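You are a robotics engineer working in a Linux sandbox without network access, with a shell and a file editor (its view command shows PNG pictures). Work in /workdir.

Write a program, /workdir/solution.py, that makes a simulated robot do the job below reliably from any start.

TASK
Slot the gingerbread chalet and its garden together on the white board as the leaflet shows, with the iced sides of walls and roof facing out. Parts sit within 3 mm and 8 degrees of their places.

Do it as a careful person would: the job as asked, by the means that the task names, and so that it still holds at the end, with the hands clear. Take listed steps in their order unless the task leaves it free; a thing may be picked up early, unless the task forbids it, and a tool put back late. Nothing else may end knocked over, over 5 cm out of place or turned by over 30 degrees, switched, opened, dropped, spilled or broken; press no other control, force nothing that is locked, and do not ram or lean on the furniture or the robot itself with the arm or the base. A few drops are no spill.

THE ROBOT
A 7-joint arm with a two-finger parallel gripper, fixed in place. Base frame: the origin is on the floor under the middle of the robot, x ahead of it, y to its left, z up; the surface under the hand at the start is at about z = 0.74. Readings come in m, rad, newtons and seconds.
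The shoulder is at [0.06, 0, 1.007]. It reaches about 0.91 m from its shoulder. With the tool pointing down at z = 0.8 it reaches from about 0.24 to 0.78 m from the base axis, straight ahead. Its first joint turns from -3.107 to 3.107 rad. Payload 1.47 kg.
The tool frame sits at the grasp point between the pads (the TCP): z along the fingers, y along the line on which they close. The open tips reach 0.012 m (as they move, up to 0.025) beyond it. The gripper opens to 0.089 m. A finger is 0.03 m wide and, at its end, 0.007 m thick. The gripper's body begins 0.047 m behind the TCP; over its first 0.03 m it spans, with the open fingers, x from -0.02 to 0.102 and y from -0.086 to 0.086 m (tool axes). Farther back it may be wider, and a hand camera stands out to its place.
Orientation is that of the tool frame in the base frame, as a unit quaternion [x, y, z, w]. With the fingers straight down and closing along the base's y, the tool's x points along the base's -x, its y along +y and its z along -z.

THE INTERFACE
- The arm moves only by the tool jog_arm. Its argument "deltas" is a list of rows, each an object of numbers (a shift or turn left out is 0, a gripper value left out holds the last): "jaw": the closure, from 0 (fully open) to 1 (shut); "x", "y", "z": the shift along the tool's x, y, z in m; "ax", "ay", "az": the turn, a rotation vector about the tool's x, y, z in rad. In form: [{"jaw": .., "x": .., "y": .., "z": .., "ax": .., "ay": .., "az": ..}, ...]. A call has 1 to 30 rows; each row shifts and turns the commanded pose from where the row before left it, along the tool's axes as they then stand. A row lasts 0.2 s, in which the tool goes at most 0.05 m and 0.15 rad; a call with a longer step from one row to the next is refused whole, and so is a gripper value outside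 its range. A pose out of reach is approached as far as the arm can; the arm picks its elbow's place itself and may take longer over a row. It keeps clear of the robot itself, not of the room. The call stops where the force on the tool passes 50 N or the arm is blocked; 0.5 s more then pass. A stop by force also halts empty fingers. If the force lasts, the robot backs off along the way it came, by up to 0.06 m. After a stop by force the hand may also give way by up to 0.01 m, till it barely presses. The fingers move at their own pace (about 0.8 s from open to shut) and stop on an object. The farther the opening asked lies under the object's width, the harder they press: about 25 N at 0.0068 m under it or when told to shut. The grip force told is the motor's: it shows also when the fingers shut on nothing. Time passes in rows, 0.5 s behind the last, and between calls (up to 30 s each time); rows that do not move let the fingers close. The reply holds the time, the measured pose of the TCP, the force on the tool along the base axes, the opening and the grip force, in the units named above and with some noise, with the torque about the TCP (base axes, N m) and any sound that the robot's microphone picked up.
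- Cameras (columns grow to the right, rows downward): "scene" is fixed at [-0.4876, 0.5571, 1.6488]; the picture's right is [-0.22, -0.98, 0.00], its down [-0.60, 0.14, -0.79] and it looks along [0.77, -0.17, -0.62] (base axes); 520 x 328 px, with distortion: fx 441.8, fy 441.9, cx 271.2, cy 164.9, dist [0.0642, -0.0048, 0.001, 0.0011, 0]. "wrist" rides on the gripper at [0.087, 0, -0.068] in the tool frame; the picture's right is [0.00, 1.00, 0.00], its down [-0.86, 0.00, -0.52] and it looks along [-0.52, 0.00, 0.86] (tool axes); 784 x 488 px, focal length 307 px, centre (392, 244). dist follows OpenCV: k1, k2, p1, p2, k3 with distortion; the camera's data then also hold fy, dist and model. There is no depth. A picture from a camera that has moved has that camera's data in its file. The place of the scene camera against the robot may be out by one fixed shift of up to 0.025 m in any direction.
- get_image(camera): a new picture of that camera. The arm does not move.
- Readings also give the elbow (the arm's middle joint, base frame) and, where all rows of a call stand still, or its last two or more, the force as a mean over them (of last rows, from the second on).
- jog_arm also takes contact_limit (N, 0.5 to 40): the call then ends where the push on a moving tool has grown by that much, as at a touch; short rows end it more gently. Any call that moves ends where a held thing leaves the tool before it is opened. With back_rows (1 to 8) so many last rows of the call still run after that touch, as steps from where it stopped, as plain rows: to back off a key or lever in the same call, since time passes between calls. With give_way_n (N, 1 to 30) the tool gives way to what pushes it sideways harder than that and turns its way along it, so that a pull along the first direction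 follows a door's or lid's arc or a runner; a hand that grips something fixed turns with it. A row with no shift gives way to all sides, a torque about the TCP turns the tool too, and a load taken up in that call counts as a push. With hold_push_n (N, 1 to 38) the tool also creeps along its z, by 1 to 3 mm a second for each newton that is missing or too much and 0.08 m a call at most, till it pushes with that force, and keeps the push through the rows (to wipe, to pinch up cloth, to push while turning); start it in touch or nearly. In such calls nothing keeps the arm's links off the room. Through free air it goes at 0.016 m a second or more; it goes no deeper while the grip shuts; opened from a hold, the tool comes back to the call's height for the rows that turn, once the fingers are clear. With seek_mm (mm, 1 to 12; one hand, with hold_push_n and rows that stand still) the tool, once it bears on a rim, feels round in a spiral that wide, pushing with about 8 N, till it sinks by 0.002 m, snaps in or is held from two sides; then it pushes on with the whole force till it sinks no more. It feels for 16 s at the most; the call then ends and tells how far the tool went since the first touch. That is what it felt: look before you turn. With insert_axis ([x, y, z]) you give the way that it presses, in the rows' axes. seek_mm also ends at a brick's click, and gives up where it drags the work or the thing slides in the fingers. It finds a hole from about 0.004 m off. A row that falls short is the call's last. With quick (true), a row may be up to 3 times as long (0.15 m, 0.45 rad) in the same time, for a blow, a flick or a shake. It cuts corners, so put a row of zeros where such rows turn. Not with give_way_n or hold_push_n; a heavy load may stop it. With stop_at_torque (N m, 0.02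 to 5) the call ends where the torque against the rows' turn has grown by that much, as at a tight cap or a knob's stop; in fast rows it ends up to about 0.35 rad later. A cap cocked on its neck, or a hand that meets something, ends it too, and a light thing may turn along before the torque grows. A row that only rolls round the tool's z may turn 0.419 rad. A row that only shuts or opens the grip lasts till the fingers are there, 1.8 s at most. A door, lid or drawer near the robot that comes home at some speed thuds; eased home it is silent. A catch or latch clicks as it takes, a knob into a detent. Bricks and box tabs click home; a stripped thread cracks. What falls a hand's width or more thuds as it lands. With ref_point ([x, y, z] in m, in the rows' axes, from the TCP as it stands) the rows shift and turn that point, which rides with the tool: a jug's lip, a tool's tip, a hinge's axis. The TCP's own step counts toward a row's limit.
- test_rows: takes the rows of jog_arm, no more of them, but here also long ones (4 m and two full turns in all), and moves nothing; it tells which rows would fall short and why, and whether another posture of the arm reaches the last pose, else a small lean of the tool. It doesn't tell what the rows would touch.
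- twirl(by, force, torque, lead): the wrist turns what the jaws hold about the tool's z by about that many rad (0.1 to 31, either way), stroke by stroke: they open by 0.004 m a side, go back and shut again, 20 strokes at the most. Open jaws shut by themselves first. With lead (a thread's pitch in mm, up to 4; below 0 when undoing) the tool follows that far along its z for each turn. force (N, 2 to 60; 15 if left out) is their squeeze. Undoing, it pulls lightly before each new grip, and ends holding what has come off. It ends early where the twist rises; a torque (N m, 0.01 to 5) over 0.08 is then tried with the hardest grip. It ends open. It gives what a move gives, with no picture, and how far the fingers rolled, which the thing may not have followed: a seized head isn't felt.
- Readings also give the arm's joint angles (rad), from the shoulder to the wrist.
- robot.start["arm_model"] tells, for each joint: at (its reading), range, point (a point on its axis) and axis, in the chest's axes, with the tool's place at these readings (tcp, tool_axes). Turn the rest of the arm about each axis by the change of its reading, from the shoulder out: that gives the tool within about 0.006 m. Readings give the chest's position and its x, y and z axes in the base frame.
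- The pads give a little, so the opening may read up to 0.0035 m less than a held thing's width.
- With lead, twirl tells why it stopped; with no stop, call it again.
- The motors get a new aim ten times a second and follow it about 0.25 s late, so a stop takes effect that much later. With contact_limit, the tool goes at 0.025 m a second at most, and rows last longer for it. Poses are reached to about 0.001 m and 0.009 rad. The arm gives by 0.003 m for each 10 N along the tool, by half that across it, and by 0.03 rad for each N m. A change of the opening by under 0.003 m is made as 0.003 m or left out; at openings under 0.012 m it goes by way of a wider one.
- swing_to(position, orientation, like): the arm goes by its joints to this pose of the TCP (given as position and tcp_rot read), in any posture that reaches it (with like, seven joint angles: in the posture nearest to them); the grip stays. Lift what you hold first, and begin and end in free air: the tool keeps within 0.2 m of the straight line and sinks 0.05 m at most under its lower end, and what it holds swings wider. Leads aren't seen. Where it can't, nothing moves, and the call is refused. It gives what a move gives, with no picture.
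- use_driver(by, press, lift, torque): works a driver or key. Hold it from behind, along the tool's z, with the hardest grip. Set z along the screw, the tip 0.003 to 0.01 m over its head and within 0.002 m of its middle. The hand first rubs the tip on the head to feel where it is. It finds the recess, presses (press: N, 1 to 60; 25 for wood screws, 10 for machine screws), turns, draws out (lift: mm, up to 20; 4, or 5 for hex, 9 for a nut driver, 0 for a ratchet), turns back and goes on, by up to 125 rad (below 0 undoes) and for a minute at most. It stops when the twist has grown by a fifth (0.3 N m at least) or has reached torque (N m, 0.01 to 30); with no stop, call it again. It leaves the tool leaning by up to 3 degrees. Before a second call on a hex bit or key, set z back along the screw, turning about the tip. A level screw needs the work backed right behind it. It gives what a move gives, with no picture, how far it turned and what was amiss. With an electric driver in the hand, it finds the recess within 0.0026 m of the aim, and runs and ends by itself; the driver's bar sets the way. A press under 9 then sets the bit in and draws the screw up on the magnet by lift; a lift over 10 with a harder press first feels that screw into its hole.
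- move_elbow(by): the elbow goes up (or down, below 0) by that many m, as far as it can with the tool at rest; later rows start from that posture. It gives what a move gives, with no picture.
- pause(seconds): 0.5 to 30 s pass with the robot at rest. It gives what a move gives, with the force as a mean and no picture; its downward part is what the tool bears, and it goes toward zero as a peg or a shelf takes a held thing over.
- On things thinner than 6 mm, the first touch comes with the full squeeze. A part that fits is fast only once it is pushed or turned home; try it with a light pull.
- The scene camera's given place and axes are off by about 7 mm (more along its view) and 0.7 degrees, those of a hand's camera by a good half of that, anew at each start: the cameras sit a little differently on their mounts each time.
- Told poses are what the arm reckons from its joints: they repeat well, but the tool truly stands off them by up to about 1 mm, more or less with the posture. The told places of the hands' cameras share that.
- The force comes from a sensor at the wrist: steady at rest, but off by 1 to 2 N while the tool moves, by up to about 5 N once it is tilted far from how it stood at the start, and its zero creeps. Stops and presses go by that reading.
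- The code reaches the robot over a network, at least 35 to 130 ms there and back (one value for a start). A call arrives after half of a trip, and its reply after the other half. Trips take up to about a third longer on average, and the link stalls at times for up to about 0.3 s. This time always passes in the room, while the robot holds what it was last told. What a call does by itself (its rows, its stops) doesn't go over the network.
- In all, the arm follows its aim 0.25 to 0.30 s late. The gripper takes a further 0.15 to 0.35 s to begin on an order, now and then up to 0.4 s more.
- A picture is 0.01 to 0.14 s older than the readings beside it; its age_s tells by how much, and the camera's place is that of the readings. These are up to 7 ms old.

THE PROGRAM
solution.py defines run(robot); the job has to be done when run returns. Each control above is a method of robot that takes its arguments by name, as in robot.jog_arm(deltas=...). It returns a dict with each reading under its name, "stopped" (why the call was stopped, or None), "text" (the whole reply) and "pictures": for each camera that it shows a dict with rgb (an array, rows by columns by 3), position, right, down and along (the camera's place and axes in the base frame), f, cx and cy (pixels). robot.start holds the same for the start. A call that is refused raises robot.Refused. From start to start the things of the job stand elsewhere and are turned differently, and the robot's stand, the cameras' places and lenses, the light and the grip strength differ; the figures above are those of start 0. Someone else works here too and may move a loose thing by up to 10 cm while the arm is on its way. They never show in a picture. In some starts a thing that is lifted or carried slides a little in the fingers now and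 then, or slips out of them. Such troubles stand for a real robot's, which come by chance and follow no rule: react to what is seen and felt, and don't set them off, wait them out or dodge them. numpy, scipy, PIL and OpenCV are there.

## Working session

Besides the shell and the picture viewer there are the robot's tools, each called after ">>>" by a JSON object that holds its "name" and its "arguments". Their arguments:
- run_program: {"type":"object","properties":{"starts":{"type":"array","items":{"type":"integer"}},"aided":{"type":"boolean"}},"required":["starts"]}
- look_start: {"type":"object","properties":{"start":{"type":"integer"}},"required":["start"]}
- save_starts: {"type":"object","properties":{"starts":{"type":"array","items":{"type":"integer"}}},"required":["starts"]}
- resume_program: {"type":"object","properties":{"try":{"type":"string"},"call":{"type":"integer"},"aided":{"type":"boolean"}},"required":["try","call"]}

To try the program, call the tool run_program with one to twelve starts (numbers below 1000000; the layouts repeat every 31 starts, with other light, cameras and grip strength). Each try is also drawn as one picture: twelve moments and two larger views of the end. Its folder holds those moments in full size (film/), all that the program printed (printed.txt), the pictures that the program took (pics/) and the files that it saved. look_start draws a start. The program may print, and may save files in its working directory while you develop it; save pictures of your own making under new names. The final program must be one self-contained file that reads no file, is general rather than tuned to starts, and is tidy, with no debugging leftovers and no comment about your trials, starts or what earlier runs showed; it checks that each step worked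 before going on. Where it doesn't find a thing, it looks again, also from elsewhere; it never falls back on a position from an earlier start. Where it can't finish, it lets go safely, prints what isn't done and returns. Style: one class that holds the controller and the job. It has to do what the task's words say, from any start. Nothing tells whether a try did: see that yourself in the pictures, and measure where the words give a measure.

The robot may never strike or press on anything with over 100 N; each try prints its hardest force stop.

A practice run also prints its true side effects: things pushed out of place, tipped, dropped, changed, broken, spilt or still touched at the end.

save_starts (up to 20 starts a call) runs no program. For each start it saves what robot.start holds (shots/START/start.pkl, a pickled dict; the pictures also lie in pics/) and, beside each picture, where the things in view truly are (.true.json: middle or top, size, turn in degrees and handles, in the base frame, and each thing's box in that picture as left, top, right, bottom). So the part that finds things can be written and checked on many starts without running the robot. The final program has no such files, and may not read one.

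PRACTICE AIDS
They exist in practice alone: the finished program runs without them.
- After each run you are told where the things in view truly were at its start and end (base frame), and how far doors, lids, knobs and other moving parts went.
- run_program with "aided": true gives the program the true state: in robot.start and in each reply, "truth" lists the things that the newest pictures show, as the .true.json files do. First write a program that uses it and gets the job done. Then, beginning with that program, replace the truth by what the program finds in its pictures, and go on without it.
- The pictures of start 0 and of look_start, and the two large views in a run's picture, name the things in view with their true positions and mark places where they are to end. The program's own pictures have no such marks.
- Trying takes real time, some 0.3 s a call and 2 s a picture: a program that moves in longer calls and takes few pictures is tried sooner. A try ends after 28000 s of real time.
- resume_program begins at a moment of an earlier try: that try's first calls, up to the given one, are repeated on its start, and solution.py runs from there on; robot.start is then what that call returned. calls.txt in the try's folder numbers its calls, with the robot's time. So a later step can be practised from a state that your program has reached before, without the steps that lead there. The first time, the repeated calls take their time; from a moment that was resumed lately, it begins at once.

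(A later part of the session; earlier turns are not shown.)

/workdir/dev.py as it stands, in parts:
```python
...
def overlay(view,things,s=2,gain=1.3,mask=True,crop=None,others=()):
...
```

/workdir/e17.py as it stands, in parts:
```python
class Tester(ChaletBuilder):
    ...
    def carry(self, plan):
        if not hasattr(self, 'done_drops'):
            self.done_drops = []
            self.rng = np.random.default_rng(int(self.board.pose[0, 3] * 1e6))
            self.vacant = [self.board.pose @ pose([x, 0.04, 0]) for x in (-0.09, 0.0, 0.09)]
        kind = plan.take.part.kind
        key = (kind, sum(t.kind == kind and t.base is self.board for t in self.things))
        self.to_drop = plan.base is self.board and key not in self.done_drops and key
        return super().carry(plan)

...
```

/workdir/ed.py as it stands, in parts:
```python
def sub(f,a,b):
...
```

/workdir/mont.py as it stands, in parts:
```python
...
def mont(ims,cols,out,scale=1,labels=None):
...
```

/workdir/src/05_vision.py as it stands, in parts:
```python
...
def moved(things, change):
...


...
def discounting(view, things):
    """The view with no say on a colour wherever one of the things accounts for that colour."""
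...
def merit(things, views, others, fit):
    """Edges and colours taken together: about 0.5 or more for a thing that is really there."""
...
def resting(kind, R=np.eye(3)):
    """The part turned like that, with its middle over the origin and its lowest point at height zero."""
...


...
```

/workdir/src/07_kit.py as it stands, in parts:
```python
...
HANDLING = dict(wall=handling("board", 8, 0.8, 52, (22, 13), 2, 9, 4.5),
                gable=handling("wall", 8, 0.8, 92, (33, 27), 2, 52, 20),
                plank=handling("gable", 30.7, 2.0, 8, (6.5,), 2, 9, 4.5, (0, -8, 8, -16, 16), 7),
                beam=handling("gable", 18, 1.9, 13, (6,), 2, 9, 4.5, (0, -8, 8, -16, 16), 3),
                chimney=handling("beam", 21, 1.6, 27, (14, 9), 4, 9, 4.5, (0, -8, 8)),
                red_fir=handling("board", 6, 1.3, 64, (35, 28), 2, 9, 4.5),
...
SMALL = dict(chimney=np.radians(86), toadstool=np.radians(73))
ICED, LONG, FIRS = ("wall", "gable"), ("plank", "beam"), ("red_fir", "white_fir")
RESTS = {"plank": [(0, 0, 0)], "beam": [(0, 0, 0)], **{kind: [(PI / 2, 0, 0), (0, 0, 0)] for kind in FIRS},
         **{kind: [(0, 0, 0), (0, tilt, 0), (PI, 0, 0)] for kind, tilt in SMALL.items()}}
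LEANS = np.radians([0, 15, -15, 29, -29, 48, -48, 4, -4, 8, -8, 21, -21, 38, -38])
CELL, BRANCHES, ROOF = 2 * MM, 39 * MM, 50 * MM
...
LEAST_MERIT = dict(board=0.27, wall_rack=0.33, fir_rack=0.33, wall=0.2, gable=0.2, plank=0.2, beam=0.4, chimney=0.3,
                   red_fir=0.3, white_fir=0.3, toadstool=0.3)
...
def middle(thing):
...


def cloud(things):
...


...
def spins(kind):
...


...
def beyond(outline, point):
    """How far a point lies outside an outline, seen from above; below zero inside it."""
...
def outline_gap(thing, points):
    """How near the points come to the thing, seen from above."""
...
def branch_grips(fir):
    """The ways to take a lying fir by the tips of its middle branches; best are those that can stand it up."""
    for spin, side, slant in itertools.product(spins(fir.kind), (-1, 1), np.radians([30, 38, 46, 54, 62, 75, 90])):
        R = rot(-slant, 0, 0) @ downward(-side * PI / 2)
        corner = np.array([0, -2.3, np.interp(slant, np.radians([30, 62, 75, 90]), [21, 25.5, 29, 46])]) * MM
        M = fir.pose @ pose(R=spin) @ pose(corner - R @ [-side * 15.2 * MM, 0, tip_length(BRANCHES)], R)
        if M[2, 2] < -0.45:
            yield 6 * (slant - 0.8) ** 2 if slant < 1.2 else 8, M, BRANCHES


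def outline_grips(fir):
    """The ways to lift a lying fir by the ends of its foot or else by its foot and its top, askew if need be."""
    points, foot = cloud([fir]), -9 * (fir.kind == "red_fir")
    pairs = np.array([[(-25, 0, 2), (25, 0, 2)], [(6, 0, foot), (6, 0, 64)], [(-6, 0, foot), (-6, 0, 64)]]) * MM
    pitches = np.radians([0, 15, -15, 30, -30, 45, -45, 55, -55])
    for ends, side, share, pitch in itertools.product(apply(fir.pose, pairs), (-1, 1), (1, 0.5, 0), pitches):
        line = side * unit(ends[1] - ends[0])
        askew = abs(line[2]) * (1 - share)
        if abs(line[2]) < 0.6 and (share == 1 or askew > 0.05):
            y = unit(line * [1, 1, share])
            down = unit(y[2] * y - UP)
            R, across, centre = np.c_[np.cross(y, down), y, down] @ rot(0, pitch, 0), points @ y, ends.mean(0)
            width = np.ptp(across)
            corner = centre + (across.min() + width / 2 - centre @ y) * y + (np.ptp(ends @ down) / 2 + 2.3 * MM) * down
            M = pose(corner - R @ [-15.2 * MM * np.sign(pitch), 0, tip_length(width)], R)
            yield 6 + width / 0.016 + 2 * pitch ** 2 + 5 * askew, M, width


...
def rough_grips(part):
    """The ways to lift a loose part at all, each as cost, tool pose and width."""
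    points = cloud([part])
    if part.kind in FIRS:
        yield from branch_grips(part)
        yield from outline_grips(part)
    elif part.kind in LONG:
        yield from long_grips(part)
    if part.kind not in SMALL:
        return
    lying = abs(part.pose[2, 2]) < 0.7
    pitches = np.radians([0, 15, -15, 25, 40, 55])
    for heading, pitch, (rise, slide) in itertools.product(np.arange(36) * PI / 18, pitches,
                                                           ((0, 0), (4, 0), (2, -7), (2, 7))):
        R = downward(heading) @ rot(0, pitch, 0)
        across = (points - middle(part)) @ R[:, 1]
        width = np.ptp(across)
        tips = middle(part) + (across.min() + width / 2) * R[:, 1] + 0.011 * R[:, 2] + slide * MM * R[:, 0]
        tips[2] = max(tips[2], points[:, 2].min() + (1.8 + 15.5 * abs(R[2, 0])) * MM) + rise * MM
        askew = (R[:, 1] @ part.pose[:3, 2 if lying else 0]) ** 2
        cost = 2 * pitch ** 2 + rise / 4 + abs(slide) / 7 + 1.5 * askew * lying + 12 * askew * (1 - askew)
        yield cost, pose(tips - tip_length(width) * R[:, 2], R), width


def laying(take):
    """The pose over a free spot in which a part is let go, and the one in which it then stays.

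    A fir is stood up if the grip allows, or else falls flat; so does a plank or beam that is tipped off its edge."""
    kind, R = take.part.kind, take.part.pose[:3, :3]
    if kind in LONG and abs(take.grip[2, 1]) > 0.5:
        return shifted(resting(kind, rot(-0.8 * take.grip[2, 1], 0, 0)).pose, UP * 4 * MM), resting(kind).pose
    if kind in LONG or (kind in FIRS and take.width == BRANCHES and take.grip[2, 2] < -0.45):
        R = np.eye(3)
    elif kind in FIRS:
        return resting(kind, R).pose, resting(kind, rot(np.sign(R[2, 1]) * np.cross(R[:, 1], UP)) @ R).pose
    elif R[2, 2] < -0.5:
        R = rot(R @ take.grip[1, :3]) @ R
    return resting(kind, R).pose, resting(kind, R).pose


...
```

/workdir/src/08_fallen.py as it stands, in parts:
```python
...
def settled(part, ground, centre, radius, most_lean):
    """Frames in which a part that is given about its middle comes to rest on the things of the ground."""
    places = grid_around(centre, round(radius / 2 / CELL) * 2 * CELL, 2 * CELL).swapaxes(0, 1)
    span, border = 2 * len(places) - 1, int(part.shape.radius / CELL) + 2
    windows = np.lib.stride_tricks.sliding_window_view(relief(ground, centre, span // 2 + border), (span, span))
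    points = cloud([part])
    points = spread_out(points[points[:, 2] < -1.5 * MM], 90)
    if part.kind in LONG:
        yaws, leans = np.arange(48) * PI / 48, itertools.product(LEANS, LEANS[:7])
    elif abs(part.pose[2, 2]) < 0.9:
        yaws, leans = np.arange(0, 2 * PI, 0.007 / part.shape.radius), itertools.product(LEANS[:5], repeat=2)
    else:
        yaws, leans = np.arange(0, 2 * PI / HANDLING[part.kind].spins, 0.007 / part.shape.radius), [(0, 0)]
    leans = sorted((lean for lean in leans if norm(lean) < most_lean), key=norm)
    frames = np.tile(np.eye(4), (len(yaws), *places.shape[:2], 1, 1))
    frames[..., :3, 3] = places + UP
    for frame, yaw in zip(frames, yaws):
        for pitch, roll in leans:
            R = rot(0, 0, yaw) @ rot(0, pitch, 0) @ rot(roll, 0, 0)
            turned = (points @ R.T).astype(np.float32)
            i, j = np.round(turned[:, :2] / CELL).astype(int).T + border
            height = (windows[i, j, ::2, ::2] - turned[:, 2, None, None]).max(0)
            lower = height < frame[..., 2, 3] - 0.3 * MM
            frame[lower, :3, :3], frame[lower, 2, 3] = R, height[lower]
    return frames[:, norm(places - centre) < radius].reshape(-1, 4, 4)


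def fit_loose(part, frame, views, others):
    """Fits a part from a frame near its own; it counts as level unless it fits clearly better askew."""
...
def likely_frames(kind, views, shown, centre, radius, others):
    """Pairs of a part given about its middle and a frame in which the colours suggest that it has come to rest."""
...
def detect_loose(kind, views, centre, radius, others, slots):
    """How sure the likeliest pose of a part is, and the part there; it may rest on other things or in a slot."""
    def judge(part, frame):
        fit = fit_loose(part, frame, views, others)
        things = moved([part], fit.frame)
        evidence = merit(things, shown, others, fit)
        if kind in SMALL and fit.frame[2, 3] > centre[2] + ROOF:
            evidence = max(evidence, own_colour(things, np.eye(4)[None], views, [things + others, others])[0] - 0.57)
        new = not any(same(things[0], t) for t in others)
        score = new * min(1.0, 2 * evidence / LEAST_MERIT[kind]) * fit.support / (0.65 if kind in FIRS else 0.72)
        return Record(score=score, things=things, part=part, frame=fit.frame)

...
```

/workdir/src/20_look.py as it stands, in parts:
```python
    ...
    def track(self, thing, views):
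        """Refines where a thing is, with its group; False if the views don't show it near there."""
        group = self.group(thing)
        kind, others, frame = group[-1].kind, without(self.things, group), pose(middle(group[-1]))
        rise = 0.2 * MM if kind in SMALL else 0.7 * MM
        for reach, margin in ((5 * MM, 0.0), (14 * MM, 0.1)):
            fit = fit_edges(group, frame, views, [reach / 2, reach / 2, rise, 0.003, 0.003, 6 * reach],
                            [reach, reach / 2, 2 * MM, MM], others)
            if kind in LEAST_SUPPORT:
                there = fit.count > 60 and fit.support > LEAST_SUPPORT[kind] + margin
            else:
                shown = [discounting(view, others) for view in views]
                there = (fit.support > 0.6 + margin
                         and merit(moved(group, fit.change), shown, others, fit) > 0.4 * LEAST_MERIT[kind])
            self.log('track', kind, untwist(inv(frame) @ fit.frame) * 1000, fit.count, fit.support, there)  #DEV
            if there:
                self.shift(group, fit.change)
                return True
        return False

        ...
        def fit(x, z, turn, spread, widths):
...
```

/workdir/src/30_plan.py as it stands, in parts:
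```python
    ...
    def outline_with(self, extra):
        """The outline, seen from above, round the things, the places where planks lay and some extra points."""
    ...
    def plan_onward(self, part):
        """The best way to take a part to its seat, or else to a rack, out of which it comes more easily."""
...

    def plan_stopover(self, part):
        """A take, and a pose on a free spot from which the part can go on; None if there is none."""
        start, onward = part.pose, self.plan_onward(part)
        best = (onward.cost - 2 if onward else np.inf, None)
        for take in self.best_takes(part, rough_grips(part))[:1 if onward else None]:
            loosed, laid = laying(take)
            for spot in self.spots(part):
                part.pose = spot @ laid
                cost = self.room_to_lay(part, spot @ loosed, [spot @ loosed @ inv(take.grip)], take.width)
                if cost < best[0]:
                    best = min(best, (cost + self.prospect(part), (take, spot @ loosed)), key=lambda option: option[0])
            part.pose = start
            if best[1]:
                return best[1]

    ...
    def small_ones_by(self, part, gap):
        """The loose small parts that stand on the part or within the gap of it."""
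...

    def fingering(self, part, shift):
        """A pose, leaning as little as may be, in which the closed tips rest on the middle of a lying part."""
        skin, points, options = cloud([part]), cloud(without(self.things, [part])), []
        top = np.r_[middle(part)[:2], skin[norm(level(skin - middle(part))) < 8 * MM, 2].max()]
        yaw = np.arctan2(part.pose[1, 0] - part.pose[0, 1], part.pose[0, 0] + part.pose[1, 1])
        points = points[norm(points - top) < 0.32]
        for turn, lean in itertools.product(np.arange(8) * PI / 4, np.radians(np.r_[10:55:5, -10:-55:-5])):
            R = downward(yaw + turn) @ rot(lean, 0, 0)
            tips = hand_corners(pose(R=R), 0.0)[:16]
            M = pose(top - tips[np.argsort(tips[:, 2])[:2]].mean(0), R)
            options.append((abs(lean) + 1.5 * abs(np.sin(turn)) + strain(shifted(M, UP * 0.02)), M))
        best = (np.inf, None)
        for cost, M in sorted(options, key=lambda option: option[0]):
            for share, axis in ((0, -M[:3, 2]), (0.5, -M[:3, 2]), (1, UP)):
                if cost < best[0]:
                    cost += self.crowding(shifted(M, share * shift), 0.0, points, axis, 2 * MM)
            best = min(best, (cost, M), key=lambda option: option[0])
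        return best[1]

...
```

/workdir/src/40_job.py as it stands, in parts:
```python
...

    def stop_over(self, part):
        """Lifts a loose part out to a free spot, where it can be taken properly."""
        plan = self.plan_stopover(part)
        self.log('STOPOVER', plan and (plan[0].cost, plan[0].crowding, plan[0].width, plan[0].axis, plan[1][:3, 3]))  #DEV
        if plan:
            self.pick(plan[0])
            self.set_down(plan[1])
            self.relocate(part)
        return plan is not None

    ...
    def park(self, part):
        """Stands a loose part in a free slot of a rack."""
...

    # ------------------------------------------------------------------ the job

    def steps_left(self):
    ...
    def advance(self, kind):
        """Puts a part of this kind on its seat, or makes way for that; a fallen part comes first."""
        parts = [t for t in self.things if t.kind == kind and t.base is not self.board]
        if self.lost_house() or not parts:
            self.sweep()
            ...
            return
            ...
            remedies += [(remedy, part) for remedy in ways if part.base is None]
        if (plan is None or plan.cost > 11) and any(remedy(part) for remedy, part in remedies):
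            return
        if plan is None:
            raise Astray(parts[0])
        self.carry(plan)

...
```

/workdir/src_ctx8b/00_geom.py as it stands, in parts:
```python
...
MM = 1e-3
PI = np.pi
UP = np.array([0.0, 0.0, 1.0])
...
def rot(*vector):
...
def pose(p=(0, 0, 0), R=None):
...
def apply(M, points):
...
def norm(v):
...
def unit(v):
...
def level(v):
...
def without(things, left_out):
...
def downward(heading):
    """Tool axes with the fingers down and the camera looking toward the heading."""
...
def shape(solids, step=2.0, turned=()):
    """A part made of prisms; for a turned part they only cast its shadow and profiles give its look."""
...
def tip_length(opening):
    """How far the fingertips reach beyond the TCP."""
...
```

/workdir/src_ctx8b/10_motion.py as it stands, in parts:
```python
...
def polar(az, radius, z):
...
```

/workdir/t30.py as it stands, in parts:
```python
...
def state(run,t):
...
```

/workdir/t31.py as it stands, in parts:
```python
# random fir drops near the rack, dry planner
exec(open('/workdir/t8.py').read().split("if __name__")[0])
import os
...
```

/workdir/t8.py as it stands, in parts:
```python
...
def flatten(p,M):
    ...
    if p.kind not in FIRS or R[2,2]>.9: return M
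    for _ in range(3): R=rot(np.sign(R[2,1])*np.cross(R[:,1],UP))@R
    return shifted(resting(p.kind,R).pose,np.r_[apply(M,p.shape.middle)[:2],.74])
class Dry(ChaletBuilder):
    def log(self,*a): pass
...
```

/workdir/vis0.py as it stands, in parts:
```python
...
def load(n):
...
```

View /workdir/v/a.png

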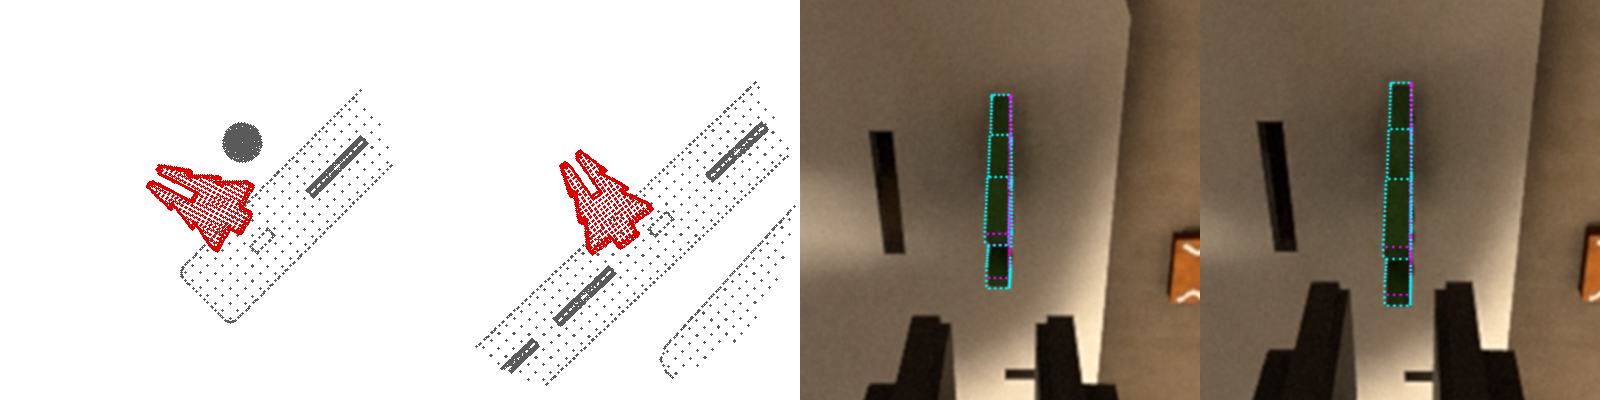

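```bash
cd /workdir && cat > /tmp/p.py <<'E'
exec(open('/workdir/ed.py').read())
sub('07_kit.py','''RESTS = {"plank": [(0, 0, 0)], "beam": [(0, 0, 0)], **{kind: [(PI / 2, 0, 0), (0, 0, 0)] for kind in FIRS},
''','''FIR_RESTS = [(PI / 2, 0, 0), (0, 0, 0), (0, np.radians(105.6), 0)]
RESTS = {"plank": [(0, 0, 0)], "beam": [(0, 0, 0)], "white_fir": FIR_RESTS, "red_fir": FIR_RESTS + [(0, 0.464, 0)],
''')
sub('07_kit.py','yield 6 * (slant - 0.8) ** 2 if slant < 1.2 else 8, M, BRANCHES','yield 1 + 6 * (slant - 0.8) ** 2 if slant < 1.2 else 8, M, BRANCHES')
sub('07_kit.py','''def outline_grips(fir):''','''def face_grips(fir):
    """The ways to take a fir that stands, on its foot or on its side; best are those that can stand it upright."""
    width = HANDLING[fir.kind].width
    for spin, pitch, bite in itertools.product(spins(fir.kind), np.radians(np.arange(-150, 151, 10)), (2, -5)):
        R = fir.pose[:3, :3] @ spin @ downward(0) @ rot(0, pitch, 0)
        if abs(R[2, 1]) < 0.25 and R[2, 2] < -0.5:
            M = pose(apply(fir.pose, UP * 28 * MM) + (bite * MM - tip_length(width)) * R[:, 2], R)
            yield 3 * (1 + R[2, 2]) + (bite < 0) + (pitch ** 2 if abs(pitch) < 1.1 else 8), M, width


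def outline_grips(fir):''')
sub('07_kit.py','''        yield from branch_grips(part)
        yield from outline_grips(part)
''','''        yield from itertools.chain(face_grips(part), branch_grips(part), outline_grips(part))
''')
sub('07_kit.py','take.width == BRANCHES and','take.width <= BRANCHES and')
sub('07_kit.py','''        return resting(kind, R).pose, resting(kind, rot(np.sign(R[2, 1]) * np.cross(R[:, 1], UP)) @ R).pose
''','''        axis, slope = np.copysign(1, R[2, 1]) * unit(np.cross(R[:, 1], UP)), np.arccos(min(abs(R[2, 1]), 1.0))
        return [resting(kind, rot(axis * turn) @ R).pose for turn in (max(0.0, slope - 1.1), slope)]
''')
sub('30_plan.py','''    def plan_stopover(self, part):
        """A take, and a pose on a free spot from which the part can go on; None if there is none."""
        start, onward = part.pose, self.plan_onward(part)
''','''    def plan_stopover(self, part, anyway):
        """A take, and a pose on a free spot from which the part goes on more easily; None if there is none."""
        start, onward = part.pose, None if anyway else self.plan_onward(part)
''')
sub('30_plan.py','''    def fingering(self''','''    def neighbours(self, part):
        """The firs and loose small parts that may be in the way of taking a part, the nearest first."""
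        firs = [t for t in without(self.things, [part]) if t.kind in FIRS and t.base is not self.board]
        gaps = [(outline_gap(part, cloud([t])), t) for t in firs + self.small_ones_by(part, 0.05)]
        return [t for gap, t in sorted(gaps, key=lambda entry: entry[0]) if gap < 0.05]

    def fingering(self''')
sub('40_job.py','''    def stop_over(self, part):
        """Lifts a loose part out to a free spot, where it can be taken properly."""
        plan = self.plan_stopover(part)
''','''    def stop_over(self, part, anyway=False):
        """Lifts a part out to a free spot, where it can be taken properly."""
        plan = self.plan_stopover(part, anyway)
''')
sub('40_job.py','''    # ------------------------------------------------------------------ the job
''','''    def move_aside(self, part):
        return (part.kind in SMALL and self.park(part)) or self.stop_over(part, anyway=True)

    # ------------------------------------------------------------------ the job
''')
sub('40_job.py','''        if (plan is None or plan.cost > 11) and any''','''        if plan is None:
            remedies += [(self.move_aside, other) for part in parts for other in self.neighbours(part)]
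        if (plan is None or plan.cost > 11) and any''')
sub('20_look.py','''                there = (fit.support > 0.6 + margin
                         and merit(moved(group, fit.change), shown, others, fit) > 0.4 * LEAST_MERIT[kind])
''','''                coloured = merit(moved(group, fit.change), shown, others, fit) > 0.4 * LEAST_MERIT[kind]
                there = fit.support > (0.8 if kind in FIRS and not coloured else 0.6) + margin
                there = there and (coloured or kind in FIRS)
''')
s=open('/workdir/t8.py').read()
s=s.replace("    for _ in range(3): R=rot(np.sign(R[2,1])","    for _ in range(5): R=rot(np.sign(R[2,1])")
open('/workdir/t8.py','w').write(s)
E
python /tmp/p.py
cat > t36.py <<'E'
exec(open('/workdir/t30.py').read().split("if __name__=='__main__':\n    b=state")[0])
def go(b,f):
    try:
        for _ in range(6):
            if f.base is not b.board: b.advance(f.kind)
    except Trouble as e: b.line+='FAIL'
    print(b.line)
for run,t in (('034_start5','00445'),('034_start10','00149'),('031_start161','00992')):
    b=state(run,t);go(b,[t for t in b.things if t.kind=='red_fir' and t.base is None][0])
ks=[int(l.split()[2]) for l in open('runs/034_start2/log.txt') if l.split()[1]=='view' and 244<float(l.split()[0])<261.5]
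L=[load('034_start2',k) for k in ks];V=[l[1] for l in L];th=L[0][2];t0=time.time()
s,T_=detect_loose('red_fir',V,np.array([.46,.50,.74]),.15,th,[]);p=T_[0];print(s,middle(p),np.degrees(np.arccos(p.pose[2,2])),[t['centre'] for t in L[0][0]['truth'] if 'red-dot' in t['name']],time.time()-t0)
b=state('034_start2','00261');f=[t for t in b.things if t.kind=='red_fir' and t.base is None][0];f.pose=p.pose;go(b,f)
E
python t36.py; (python t31.py 2 9 13 > /tmp/a1.txt 2>&1 &  python t31.py 3 11 1 > /tmp/a2.txt 2>&1; wait); cat /tmp/a1.txt /tmp/a2.txt | sed -E 's/ r0.*\|//; s/STOP:/S/g' | cut -c1-170 | grep -E "FAIL|Swh|PARK|Error"
```

```text
034_start5: STOP:to 1.9+0.4/w25 laid0 hand0 STOP:re 9.4+0.0/w50/p16 laid110 hand16 STOP:to 0.0+0.0/w25 laid0 hand0 STOP:to 0.1+0.0/w25 laid0 hand0 STOP:to 0.0+0.0/w25 laid0 hand0 STOP:to 0.0+0.0/w25 laid0 hand0 
034_start10: STOP:wh 0.0+0.0/w6 laid0 hand0 STOP:re 9.5+0.3/w50/p16 laid115 hand16 FAIL
031_start161: STOP:re 9.6+0.7/w50/p17 laid113 hand17 STOP:re 1.1+0.0/w39/p52 laid0 hand38 .
1.004602235371466 [0.46 0.45 0.77] 7.467468675405734 [[0.45, 0.455, 0.758], [0.384, 0.178, 0.783]] 26.729846715927124
034_start2: /p7.
2/0: Swh 0.0+0.0/w6 laid0 hand0 Swh 0.0+0.0/w6 laid0 hand0 FAIL [1s]
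9/0: Swh 0.0+0.0/w6 laid0 hand0 Swh 0.3+0.1/w6/p10 laid0 hand10 FAIL [1s]
9/1: Swh 0.0+0.0/w6 laid0 hand0 DRAG:re 40/l20 Sre 8.1+0.0/w39/p15 laid75 hand15 Sre 1.2+0.0/w39/p52 laid0 hand38  [4s]
13/2: Swh 0.0+0.0/w6 laid0 hand0 FAIL [1s]
3/2: Swh 0.0+0.0/w6 laid0 hand0 Swh 0.0+0.0/w6 laid0 hand0 FAIL [5s]
11/0: Swh 0.0+0.0/w6 laid0 hand0 Swh 0.0+0.0/w6 laid0 hand0 Sre 12.9+0.0/w73/p15 laid104 hand15 Sre 8.4+0.2/w39 laid90 hand0  [2s]
```

```bash
cd /workdir && cat > t37.py <<'E'
exec(open('/workdir/dev.py').read())
ks=[int(l.split()[2]) for l in open('runs/034_start2/log.txt') if l.split()[1]=='view' and 244<float(l.split()[0])<261.5]
L=[load('034_start2',k) for k in ks];V=[l[1] for l in L];th=L[0][2];c=np.array([.45,.455,.758]);sh=[discounting(v,th) for v in V]
res=[]
for part,fr in likely_frames('red_fir',V,sh,np.array([.46,.50,.74]),.15,th):
    f=fit_loose(part,fr,V,th);T_=moved([part],f.frame)
    res.append((f.support,merit(T_,sh,th,f),np.degrees(np.arccos(part.pose[2,2])),np.degrees(np.arccos(T_[0].pose[2,2])),norm(fr[:3,3]-c)*1000,norm(middle(T_[0])-c)*1000,T_))
res.sort(key=lambda r:-r[0]);print(len(res))
for r in res[:3]+[r for r in res if abs(r[2]-105.6)<1][:4]: print(np.round(r[:6],2))
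b=[r for r in res if abs(r[2]-105.6)<1][0][6]
mont([overlay(v,b,3,1.5,False,(380,380),th) for v in V],4,'v/a.png',1)
E
python t37.py
```

```text
96
[ 0.63  0.35  0.    4.73 22.16 19.96]
[ 0.63  0.35  0.    4.73 22.16 19.96]
[ 0.62  0.36  0.    4.91 18.85 17.21]
[  0.44   0.19 105.6   99.4    2.38   5.77]
[  0.44   0.19 105.6   99.4    2.38   5.77]
[  0.42   0.23 105.6  118.82   7.85   5.79]
[  0.42   0.23 105.6  118.82   7.85   5.79]
```

View /workdir/v/a.png

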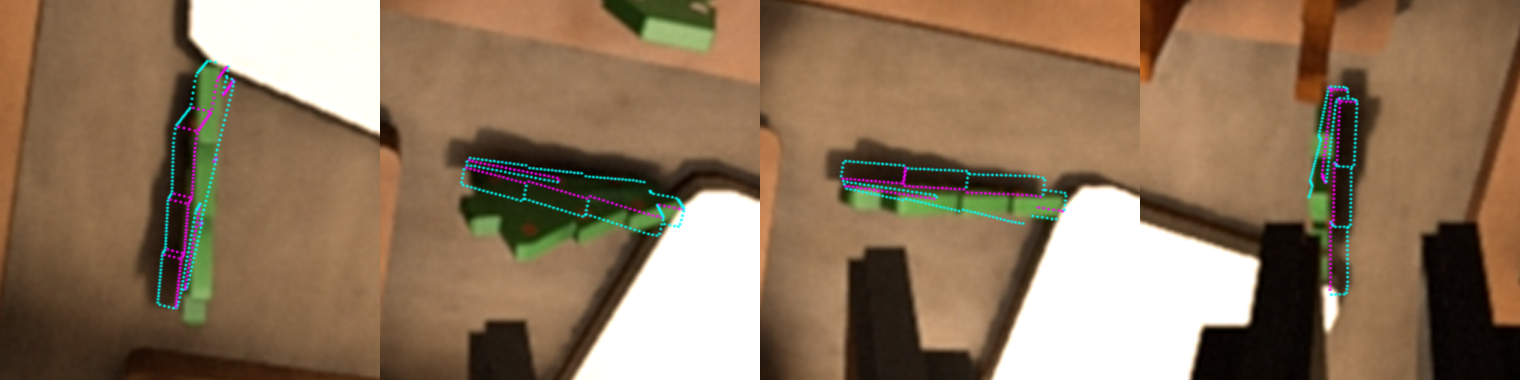

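```bash
cd /workdir && cat > /tmp/p.py <<'E'
exec(open('/workdir/ed.py').read())
sub('08_fallen.py','''    elif abs(part.pose[2, 2]) < 0.9:
        yaws, leans = np.arange(0, 2 * PI, 0.007 / part.shape.radius), itertools.product(LEANS[:5], repeat=2)
''','''    elif abs(part.pose[2, 2]) < 0.9:
        on_edge = part.kind in FIRS and abs(part.pose[2, 1]) < 0.5
        yaws = np.arange(0, 2 * PI, 0.007 / part.shape.radius)
        leans = itertools.product(LEANS[:1 if on_edge else 5], repeat=2)
''')
sub('08_fallen.py','(0.65 if kind in FIRS','(0.68 if kind in FIRS')
sub('20_look.py','''                there = fit.support > (0.8 if kind in FIRS and not coloured else 0.6) + margin
                there = there and (coloured or kind in FIRS)
''','''                there = fit.support > (0.6 if coloured else 0.8 if kind in FIRS else 1.0) + margin
''')
s=open('/workdir/e17.py').read()
s=s.replace("            self.vacant = [self.board.pose @ pose([x, 0.04, 0]) for x in (-0.09, 0.0, 0.09)]\n","""            self.vacant = [self.board.pose @ pose([x, 0.05, 0]) for x in (-0.09, 0.09)]
            points, ground = cloud(self.things), self.outline_with([])
            for r, az in itertools.product(np.arange(0.36, 0.68, 0.02), np.arange(-0.1, 1.3, 0.04)):
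                p = polar(az, r, self.table)
                if beyond(ground, p) < 0 and norm(level(points - p)).min() > 0.05 and all(norm(M[:3, 3] - p) > 0.1 for M in self.vacant):
                    self.vacant.append(pose(p))
            self.log('SPOTS', len(self.vacant))
""")
open('/workdir/e17.py','w').write(s)
E
python /tmp/p.py; python t36.py | tail -2; ./exp.sh e17.py
```

```text
1.3012770897832815 [0.45 0.45 0.76] 105.40007514560129 [[0.45, 0.455, 0.758], [0.384, 0.178, 0.783]] 27.193571090698242
034_start2: STOP:re 8.0+0.0/w6/p5 laid104 hand27 FAIL
```

>>> {"name": "run_program", "arguments": {"starts": [2,5,10,11], "aided": true}}

```text
start 2: the program ran to its end; ended at 1262 s after 729 calls; force stops 0; side effects: none; picture: runs/035_start2/film.png
truly, at the start (base frame, m): gingerbread board middle [0.433, 0.282, 0.748], turned 32.0 degrees; gingerbread side wall middle [0.259, 0.441, 0.783], turned -44.0 degrees; gingerbread gable middle [0.322, 0.506, 0.798], turned -44.0 degrees; gingerbread side wall middle [0.291, 0.474, 0.783], turned -44.0 degrees; gingerbread gable middle [0.353, 0.538, 0.798], turned -44.0 degrees; gingerbread roof plank middle [0.552, 0.012, 0.744], turned 27.0 degrees; gingerbread roof plank middle [0.73, 0.251, 0.744], turned 110.0 degrees; gingerbread roof plank middle [0.605, 0.138, 0.744], turned -142.0 degrees; gingerbread roof plank middle [0.65, 0.185, 0.744], turned 41.0 degrees; sugar ridge beam middle [0.848, 0.19, 0.746], turned -161.0 degrees; red-dotted fir half middle [0.459, 0.564, 0.789], turned -47.0 degrees; white-dotted fir half middle [0.506, 0.512, 0.784], turned -47.0 degrees; red-dotted fir half middle [0.554, 0.461, 0.789], turned -47.0 degrees; white-dotted fir half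 middle [0.601, 0.409, 0.784], turned -47.0 degrees; gingerbread chimney middle [0.566, 0.1, 0.759], turned 141.0 degrees; marzipan toadstool middle [0.442, 0.067, 0.759], turned -26.0 degrees
truly, at the end (base frame, m): gingerbread board middle [0.432, 0.281, 0.748], turned 33.0 degrees; gingerbread side wall middle [0.259, 0.441, 0.783], turned -44.0 degrees; gingerbread gable middle [0.322, 0.506, 0.798], turned -44.0 degrees; gingerbread side wall middle [0.291, 0.474, 0.783], turned -44.0 degrees; gingerbread gable middle [0.353, 0.538, 0.798], turned -44.0 degrees; gingerbread roof plank middle [0.552, 0.012, 0.744], turned 27.0 degrees; gingerbread roof plank middle [0.73, 0.251, 0.744], turned 110.0 degrees; gingerbread roof plank middle [0.605, 0.138, 0.744], turned -142.0 degrees; gingerbread roof plank middle [0.65, 0.185, 0.744], turned 41.0 degrees; sugar ridge beam middle [0.848, 0.19, 0.746], turned -161.0 degrees; red-dotted fir half middle [0.547, 0.282, 0.783], turned 33.0 degrees; white-dotted fir half middle [0.383, 0.176, 0.788], turned -57.0 degrees; red-dotted fir half middle [0.384, 0.176, 0.783], turned -147.0 degrees; white-dotted fir half middle [0.545, 0.406, 0.756], turned -51.0 degrees; gingerbread chimney middle [0.566, 0.1, 0.759], turned 141.0 degrees; marzipan toadstool middle [0.442, 0.067, 0.759], turned -26.0 degrees
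test drop
test drop
test drop
test drop
the white_fir slipped out of the fingers
the white_fir is not where it was
the white_fir is not where it was
the white_fir is not where it was
the white_fir is not where it was
not done: white-dotted fir halves

start 5: the program ran to its end; ended at 924 s after 450 calls; force stops 0; side effects: none; picture: runs/035_start5/film.png
truly, at the start (base frame, m): gingerbread board middle [0.315, 0.336, 0.748], turned -48.0 degrees; gingerbread side wall middle [0.075, 0.482, 0.783], turned -46.0 degrees; gingerbread gable middle [0.14, 0.544, 0.798], turned -46.0 degrees; gingerbread side wall middle [0.108, 0.513, 0.783], turned -46.0 degrees; gingerbread gable middle [0.173, 0.575, 0.798], turned -46.0 degrees; gingerbread roof plank middle [0.398, 0.08, 0.744], turned -152.0 degrees; gingerbread roof plank middle [0.465, 0.114, 0.744], turned 42.0 degrees; gingerbread roof plank middle [0.499, 0.173, 0.744], turned 49.0 degrees; gingerbread roof plank middle [0.535, 0.231, 0.744], turned 43.0 degrees; sugar ridge beam middle [0.676, 0.245, 0.746], turned -16.0 degrees; red-dotted fir half middle [0.278, 0.632, 0.789], turned -45.0 degrees; white-dotted fir half middle [0.327, 0.583, 0.784], turned -45.0 degrees; red-dotted fir half middle [0.377, 0.533, 0.789], turned -45.0 degrees; white-dotted fir half middle [0.426, 0.483, 0.784], turned -45.0 degrees; gingerbread chimney middle [0.562, 0.262, 0.759], turned 9.0 degrees; marzipan toadstool middle [0.343, 0.646, 0.759], turned 14.0 degrees
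truly, at the end (base frame, m): gingerbread board middle [0.315, 0.336, 0.748], turned -48.0 degrees; gingerbread side wall middle [0.075, 0.482, 0.783], turned -46.0 degrees; gingerbread gable middle [0.14, 0.544, 0.798], turned -46.0 degrees; gingerbread side wall middle [0.108, 0.513, 0.783], turned -46.0 degrees; gingerbread gable middle [0.173, 0.575, 0.798], turned -46.0 degrees; gingerbread roof plank middle [0.398, 0.08, 0.744], turned -152.0 degrees; gingerbread roof plank middle [0.465, 0.114, 0.744], turned 42.0 degrees; gingerbread roof plank middle [0.499, 0.173, 0.744], turned 49.0 degrees; gingerbread roof plank middle [0.535, 0.231, 0.744], turned 43.0 degrees; sugar ridge beam middle [0.676, 0.245, 0.746], turned -16.0 degrees; red-dotted fir half middle [0.213, 0.588, 0.758], turned -83.0 degrees; white-dotted fir half middle [0.327, 0.582, 0.784], turned -45.0 degrees; red-dotted fir half middle [0.204, 0.368, 0.784], turned 131.0 degrees; white-dotted fir half middle [0.426, 0.483, 0.784], turned -45.0 degrees; gingerbread chimney middle [0.562, 0.262, 0.759], turned 9.0 degrees; marzipan toadstool middle [0.343, 0.646, 0.759], turned 14.0 degrees
test drop
the red_fir slipped out of the fingers
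test drop
the red_fir is not where it was
the red_fir is not where it was
the red_fir is not where it was
the red_fir is not where it was
not done: red-dotted fir halves, white-dotted fir halves

start 10: the program ran to its end; ended at 1756 s after 999 calls; force stops 0; side effects: none; picture: runs/035_start10/film.png
truly, at the start (base frame, m): gingerbread board middle [0.394, 0.306, 0.748], turned -43.0 degrees; gingerbread side wall middle [0.139, 0.368, 0.783], turned -36.0 degrees; gingerbread gable middle [0.192, 0.44, 0.798], turned -36.0 degrees; gingerbread side wall middle [0.166, 0.404, 0.783], turned -36.0 degrees; gingerbread gable middle [0.219, 0.477, 0.798], turned -36.0 degrees; gingerbread roof plank middle [0.309, 0.158, 0.744], turned -129.0 degrees; gingerbread roof plank middle [0.498, 0.015, 0.744], turned 19.0 degrees; gingerbread roof plank middle [0.563, 0.082, 0.744], turned 38.0 degrees; gingerbread roof plank middle [0.614, 0.162, 0.744], turned 34.0 degrees; sugar ridge beam middle [0.644, 0.239, 0.746], turned 48.0 degrees; red-dotted fir half middle [0.36, 0.564, 0.789], turned -47.0 degrees; white-dotted fir half middle [0.408, 0.513, 0.784], turned -47.0 degrees; red-dotted fir half middle [0.456, 0.462, 0.789], turned -47.0 degrees; white-dotted fir half middle [0.505, 0.411, 0.784], turned -47.0 degrees; gingerbread chimney middle [0.704, 0.254, 0.759], turned -160.0 degrees; marzipan toadstool middle [0.364, 0.139, 0.759], turned 173.0 degrees
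truly, at the end (base frame, m): gingerbread board middle [0.394, 0.306, 0.748], turned -43.0 degrees; gingerbread side wall middle [0.139, 0.368, 0.783], turned -36.0 degrees; gingerbread gable middle [0.192, 0.44, 0.798], turned -36.0 degrees; gingerbread side wall middle [0.166, 0.404, 0.783], turned -36.0 degrees; gingerbread roof plank middle [0.309, 0.158, 0.744], turned -129.0 degrees; gingerbread roof plank middle [0.498, 0.015, 0.744], turned 19.0 degrees; gingerbread roof plank middle [0.563, 0.082, 0.744], turned 38.0 degrees; gingerbread roof plank middle [0.614, 0.162, 0.744], turned 34.0 degrees; sugar ridge beam middle [0.644, 0.239, 0.746], turned 48.0 degrees; red-dotted fir half middle [0.424, 0.194, 0.783], turned 137.0 degrees; white-dotted fir half middle [0.281, 0.327, 0.788], turned 47.0 degrees; red-dotted fir half middle [0.281, 0.326, 0.783], turned -43.0 degrees; white-dotted fir half middle [0.424, 0.194, 0.788], turned 47.0 degrees; gingerbread chimney middle [0.704, 0.254, 0.759], turned -160.0 degrees; marzipan toadstool middle [0.364, 0.139, 0.759], turned 173.0 degrees; fir holder middle [0.459, 0.458, 0.751], turned -46.0 degrees
test drop
test drop
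the red_fir is not where it was
the red_fir slipped out of the fingers
the red_fir slipped out of the fingers
test drop
test drop
done

start 11: the program ran to its end; ended at 1104 s after 679 calls; force stops 0; side effects: none; picture: runs/035_start11/film.png
truly, at the start (base frame, m): gingerbread board middle [0.364, 0.322, 0.748], turned -45.0 degrees; gingerbread side wall middle [0.135, 0.412, 0.783], turned -48.0 degrees; gingerbread gable middle [0.202, 0.473, 0.798], turned -48.0 degrees; gingerbread side wall middle [0.168, 0.442, 0.783], turned -48.0 degrees; gingerbread gable middle [0.235, 0.503, 0.798], turned -48.0 degrees; gingerbread roof plank middle [0.487, 0.042, 0.744], turned 46.0 degrees; gingerbread roof plank middle [0.646, 0.302, 0.744], turned 137.0 degrees; gingerbread roof plank middle [0.515, 0.156, 0.744], turned 48.0 degrees; gingerbread roof plank middle [0.579, 0.21, 0.744], turned 36.0 degrees; sugar ridge beam middle [0.718, 0.208, 0.746], turned 49.0 degrees; red-dotted fir half middle [0.319, 0.619, 0.789], turned -44.0 degrees; white-dotted fir half middle [0.37, 0.571, 0.784], turned -44.0 degrees; red-dotted fir half middle [0.42, 0.522, 0.789], turned -44.0 degrees; white-dotted fir half middle [0.47, 0.474, 0.784], turned -44.0 degrees; gingerbread chimney middle [0.572, 0.09, 0.759], turned 36.0 degrees; marzipan toadstool middle [0.223, 0.289, 0.759], turned 60.0 degrees
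truly, at the end (base frame, m): gingerbread board middle [0.364, 0.322, 0.748], turned -45.0 degrees; gingerbread side wall middle [0.135, 0.412, 0.783], turned -48.0 degrees; gingerbread gable middle [0.202, 0.473, 0.798], turned -48.0 degrees; gingerbread side wall middle [0.168, 0.442, 0.783], turned -48.0 degrees; gingerbread gable middle [0.235, 0.503, 0.798], turned -48.0 degrees; gingerbread roof plank middle [0.487, 0.042, 0.744], turned 46.0 degrees; gingerbread roof plank middle [0.646, 0.302, 0.744], turned 137.0 degrees; gingerbread roof plank middle [0.515, 0.156, 0.744], turned 48.0 degrees; gingerbread roof plank middle [0.579, 0.21, 0.744], turned 36.0 degrees; sugar ridge beam middle [0.718, 0.208, 0.746], turned 49.0 degrees; red-dotted fir half middle [0.252, 0.346, 0.783], turned -44.0 degrees; white-dotted fir half middle [0.252, 0.346, 0.788], turned 46.0 degrees; red-dotted fir half middle [0.389, 0.209, 0.783], turned 135.0 degrees; white-dotted fir half middle [0.389, 0.209, 0.788], turned -135.0 degrees; gingerbread chimney middle [0.572, 0.09, 0.759], turned 36.0 degrees; marzipan toadstool middle [0.223, 0.289, 0.759], turned 60.0 degrees
test drop
the red_fir slipped out of the fingers
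test drop
test drop
test drop
done
```

```bash
cd /workdir; ls; wc -l src/*.py; cat build.sh; cat lg.sh; ls -d */ | head -50
```

```text
B1.npy
asides.py
base.py
build.sh
cal0.py
cases.pkl
dev.py
dr.sh
drops.py
e1.py
e10.py
e11.py
e12.py
e13.py
e14.py
e15.py
e16.py
e17.py
e2.py
e3.py
e4.py
e5.py
e6.py
e7.py
e8.py
e9.py
ed.py
exp.sh
jt.py
lg.sh
m2.py
m3.py
m4.py
meas.py
mk.sh
mont.py
mv.py
pics
resume.sh
runs
shots
slides.py
solution.py
src
src_ctx3
src_ctx5
src_ctx7a
src_ctx8a
src_ctx8b
start0
t0.py
t1.py
t10.py
t11.py
t12.py
t13.py
t14.py
t15.py
t16.py
t17.py
t18.py
t19.py
t2.py
t20.py
t21.py
t22.py
t23.py
t24.py
t25.py
t26.py
t27.py
t28.py
t29.py
t3.py
t30.py
t31.py
t32.py
t33.py
t34.py
t35.py
t36.py
t37.py
t4.py
t5.py
t6.py
t7.py
t8.py
t9.py
tab.py
v
vis0.py
x1.npy
   279 src/00_geom.py
   312 src/05_vision.py
   280 src/07_kit.py
   107 src/08_fallen.py
   281 src/10_motion.py
   319 src/20_look.py
   197 src/30_plan.py
   401 src/40_job.py
  2176 total
#!/bin/bash
# ./build.sh = with DEV lines ; ./build.sh final = stripped
cd /workdir
if [ "$1" = final ]; then cat src/*.py | grep -v '#DEV$' > solution.py; else cat src/*.py > solution.py; fi
python3 -c "import ast;ast.parse(open('solution.py').read())" && wc -l solution.py
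#!/bin/bash
# lg.sh RUN T0 T1 [pattern]
f=/workdir/runs/$1/log.txt
awk -v a=$2 -v b=$3 '$1>=a && $1<=b' $f | grep -E "${4:-.}" | sed -E 's/np\.float64//g; s/ +/ /g; s/\[ /[/g' | cut -c1-${W:-150}
pics/
runs/
shots/
src/
src_ctx3/
src_ctx5/
src_ctx7a/
src_ctx8a/
src_ctx8b/
start0/
v/
```

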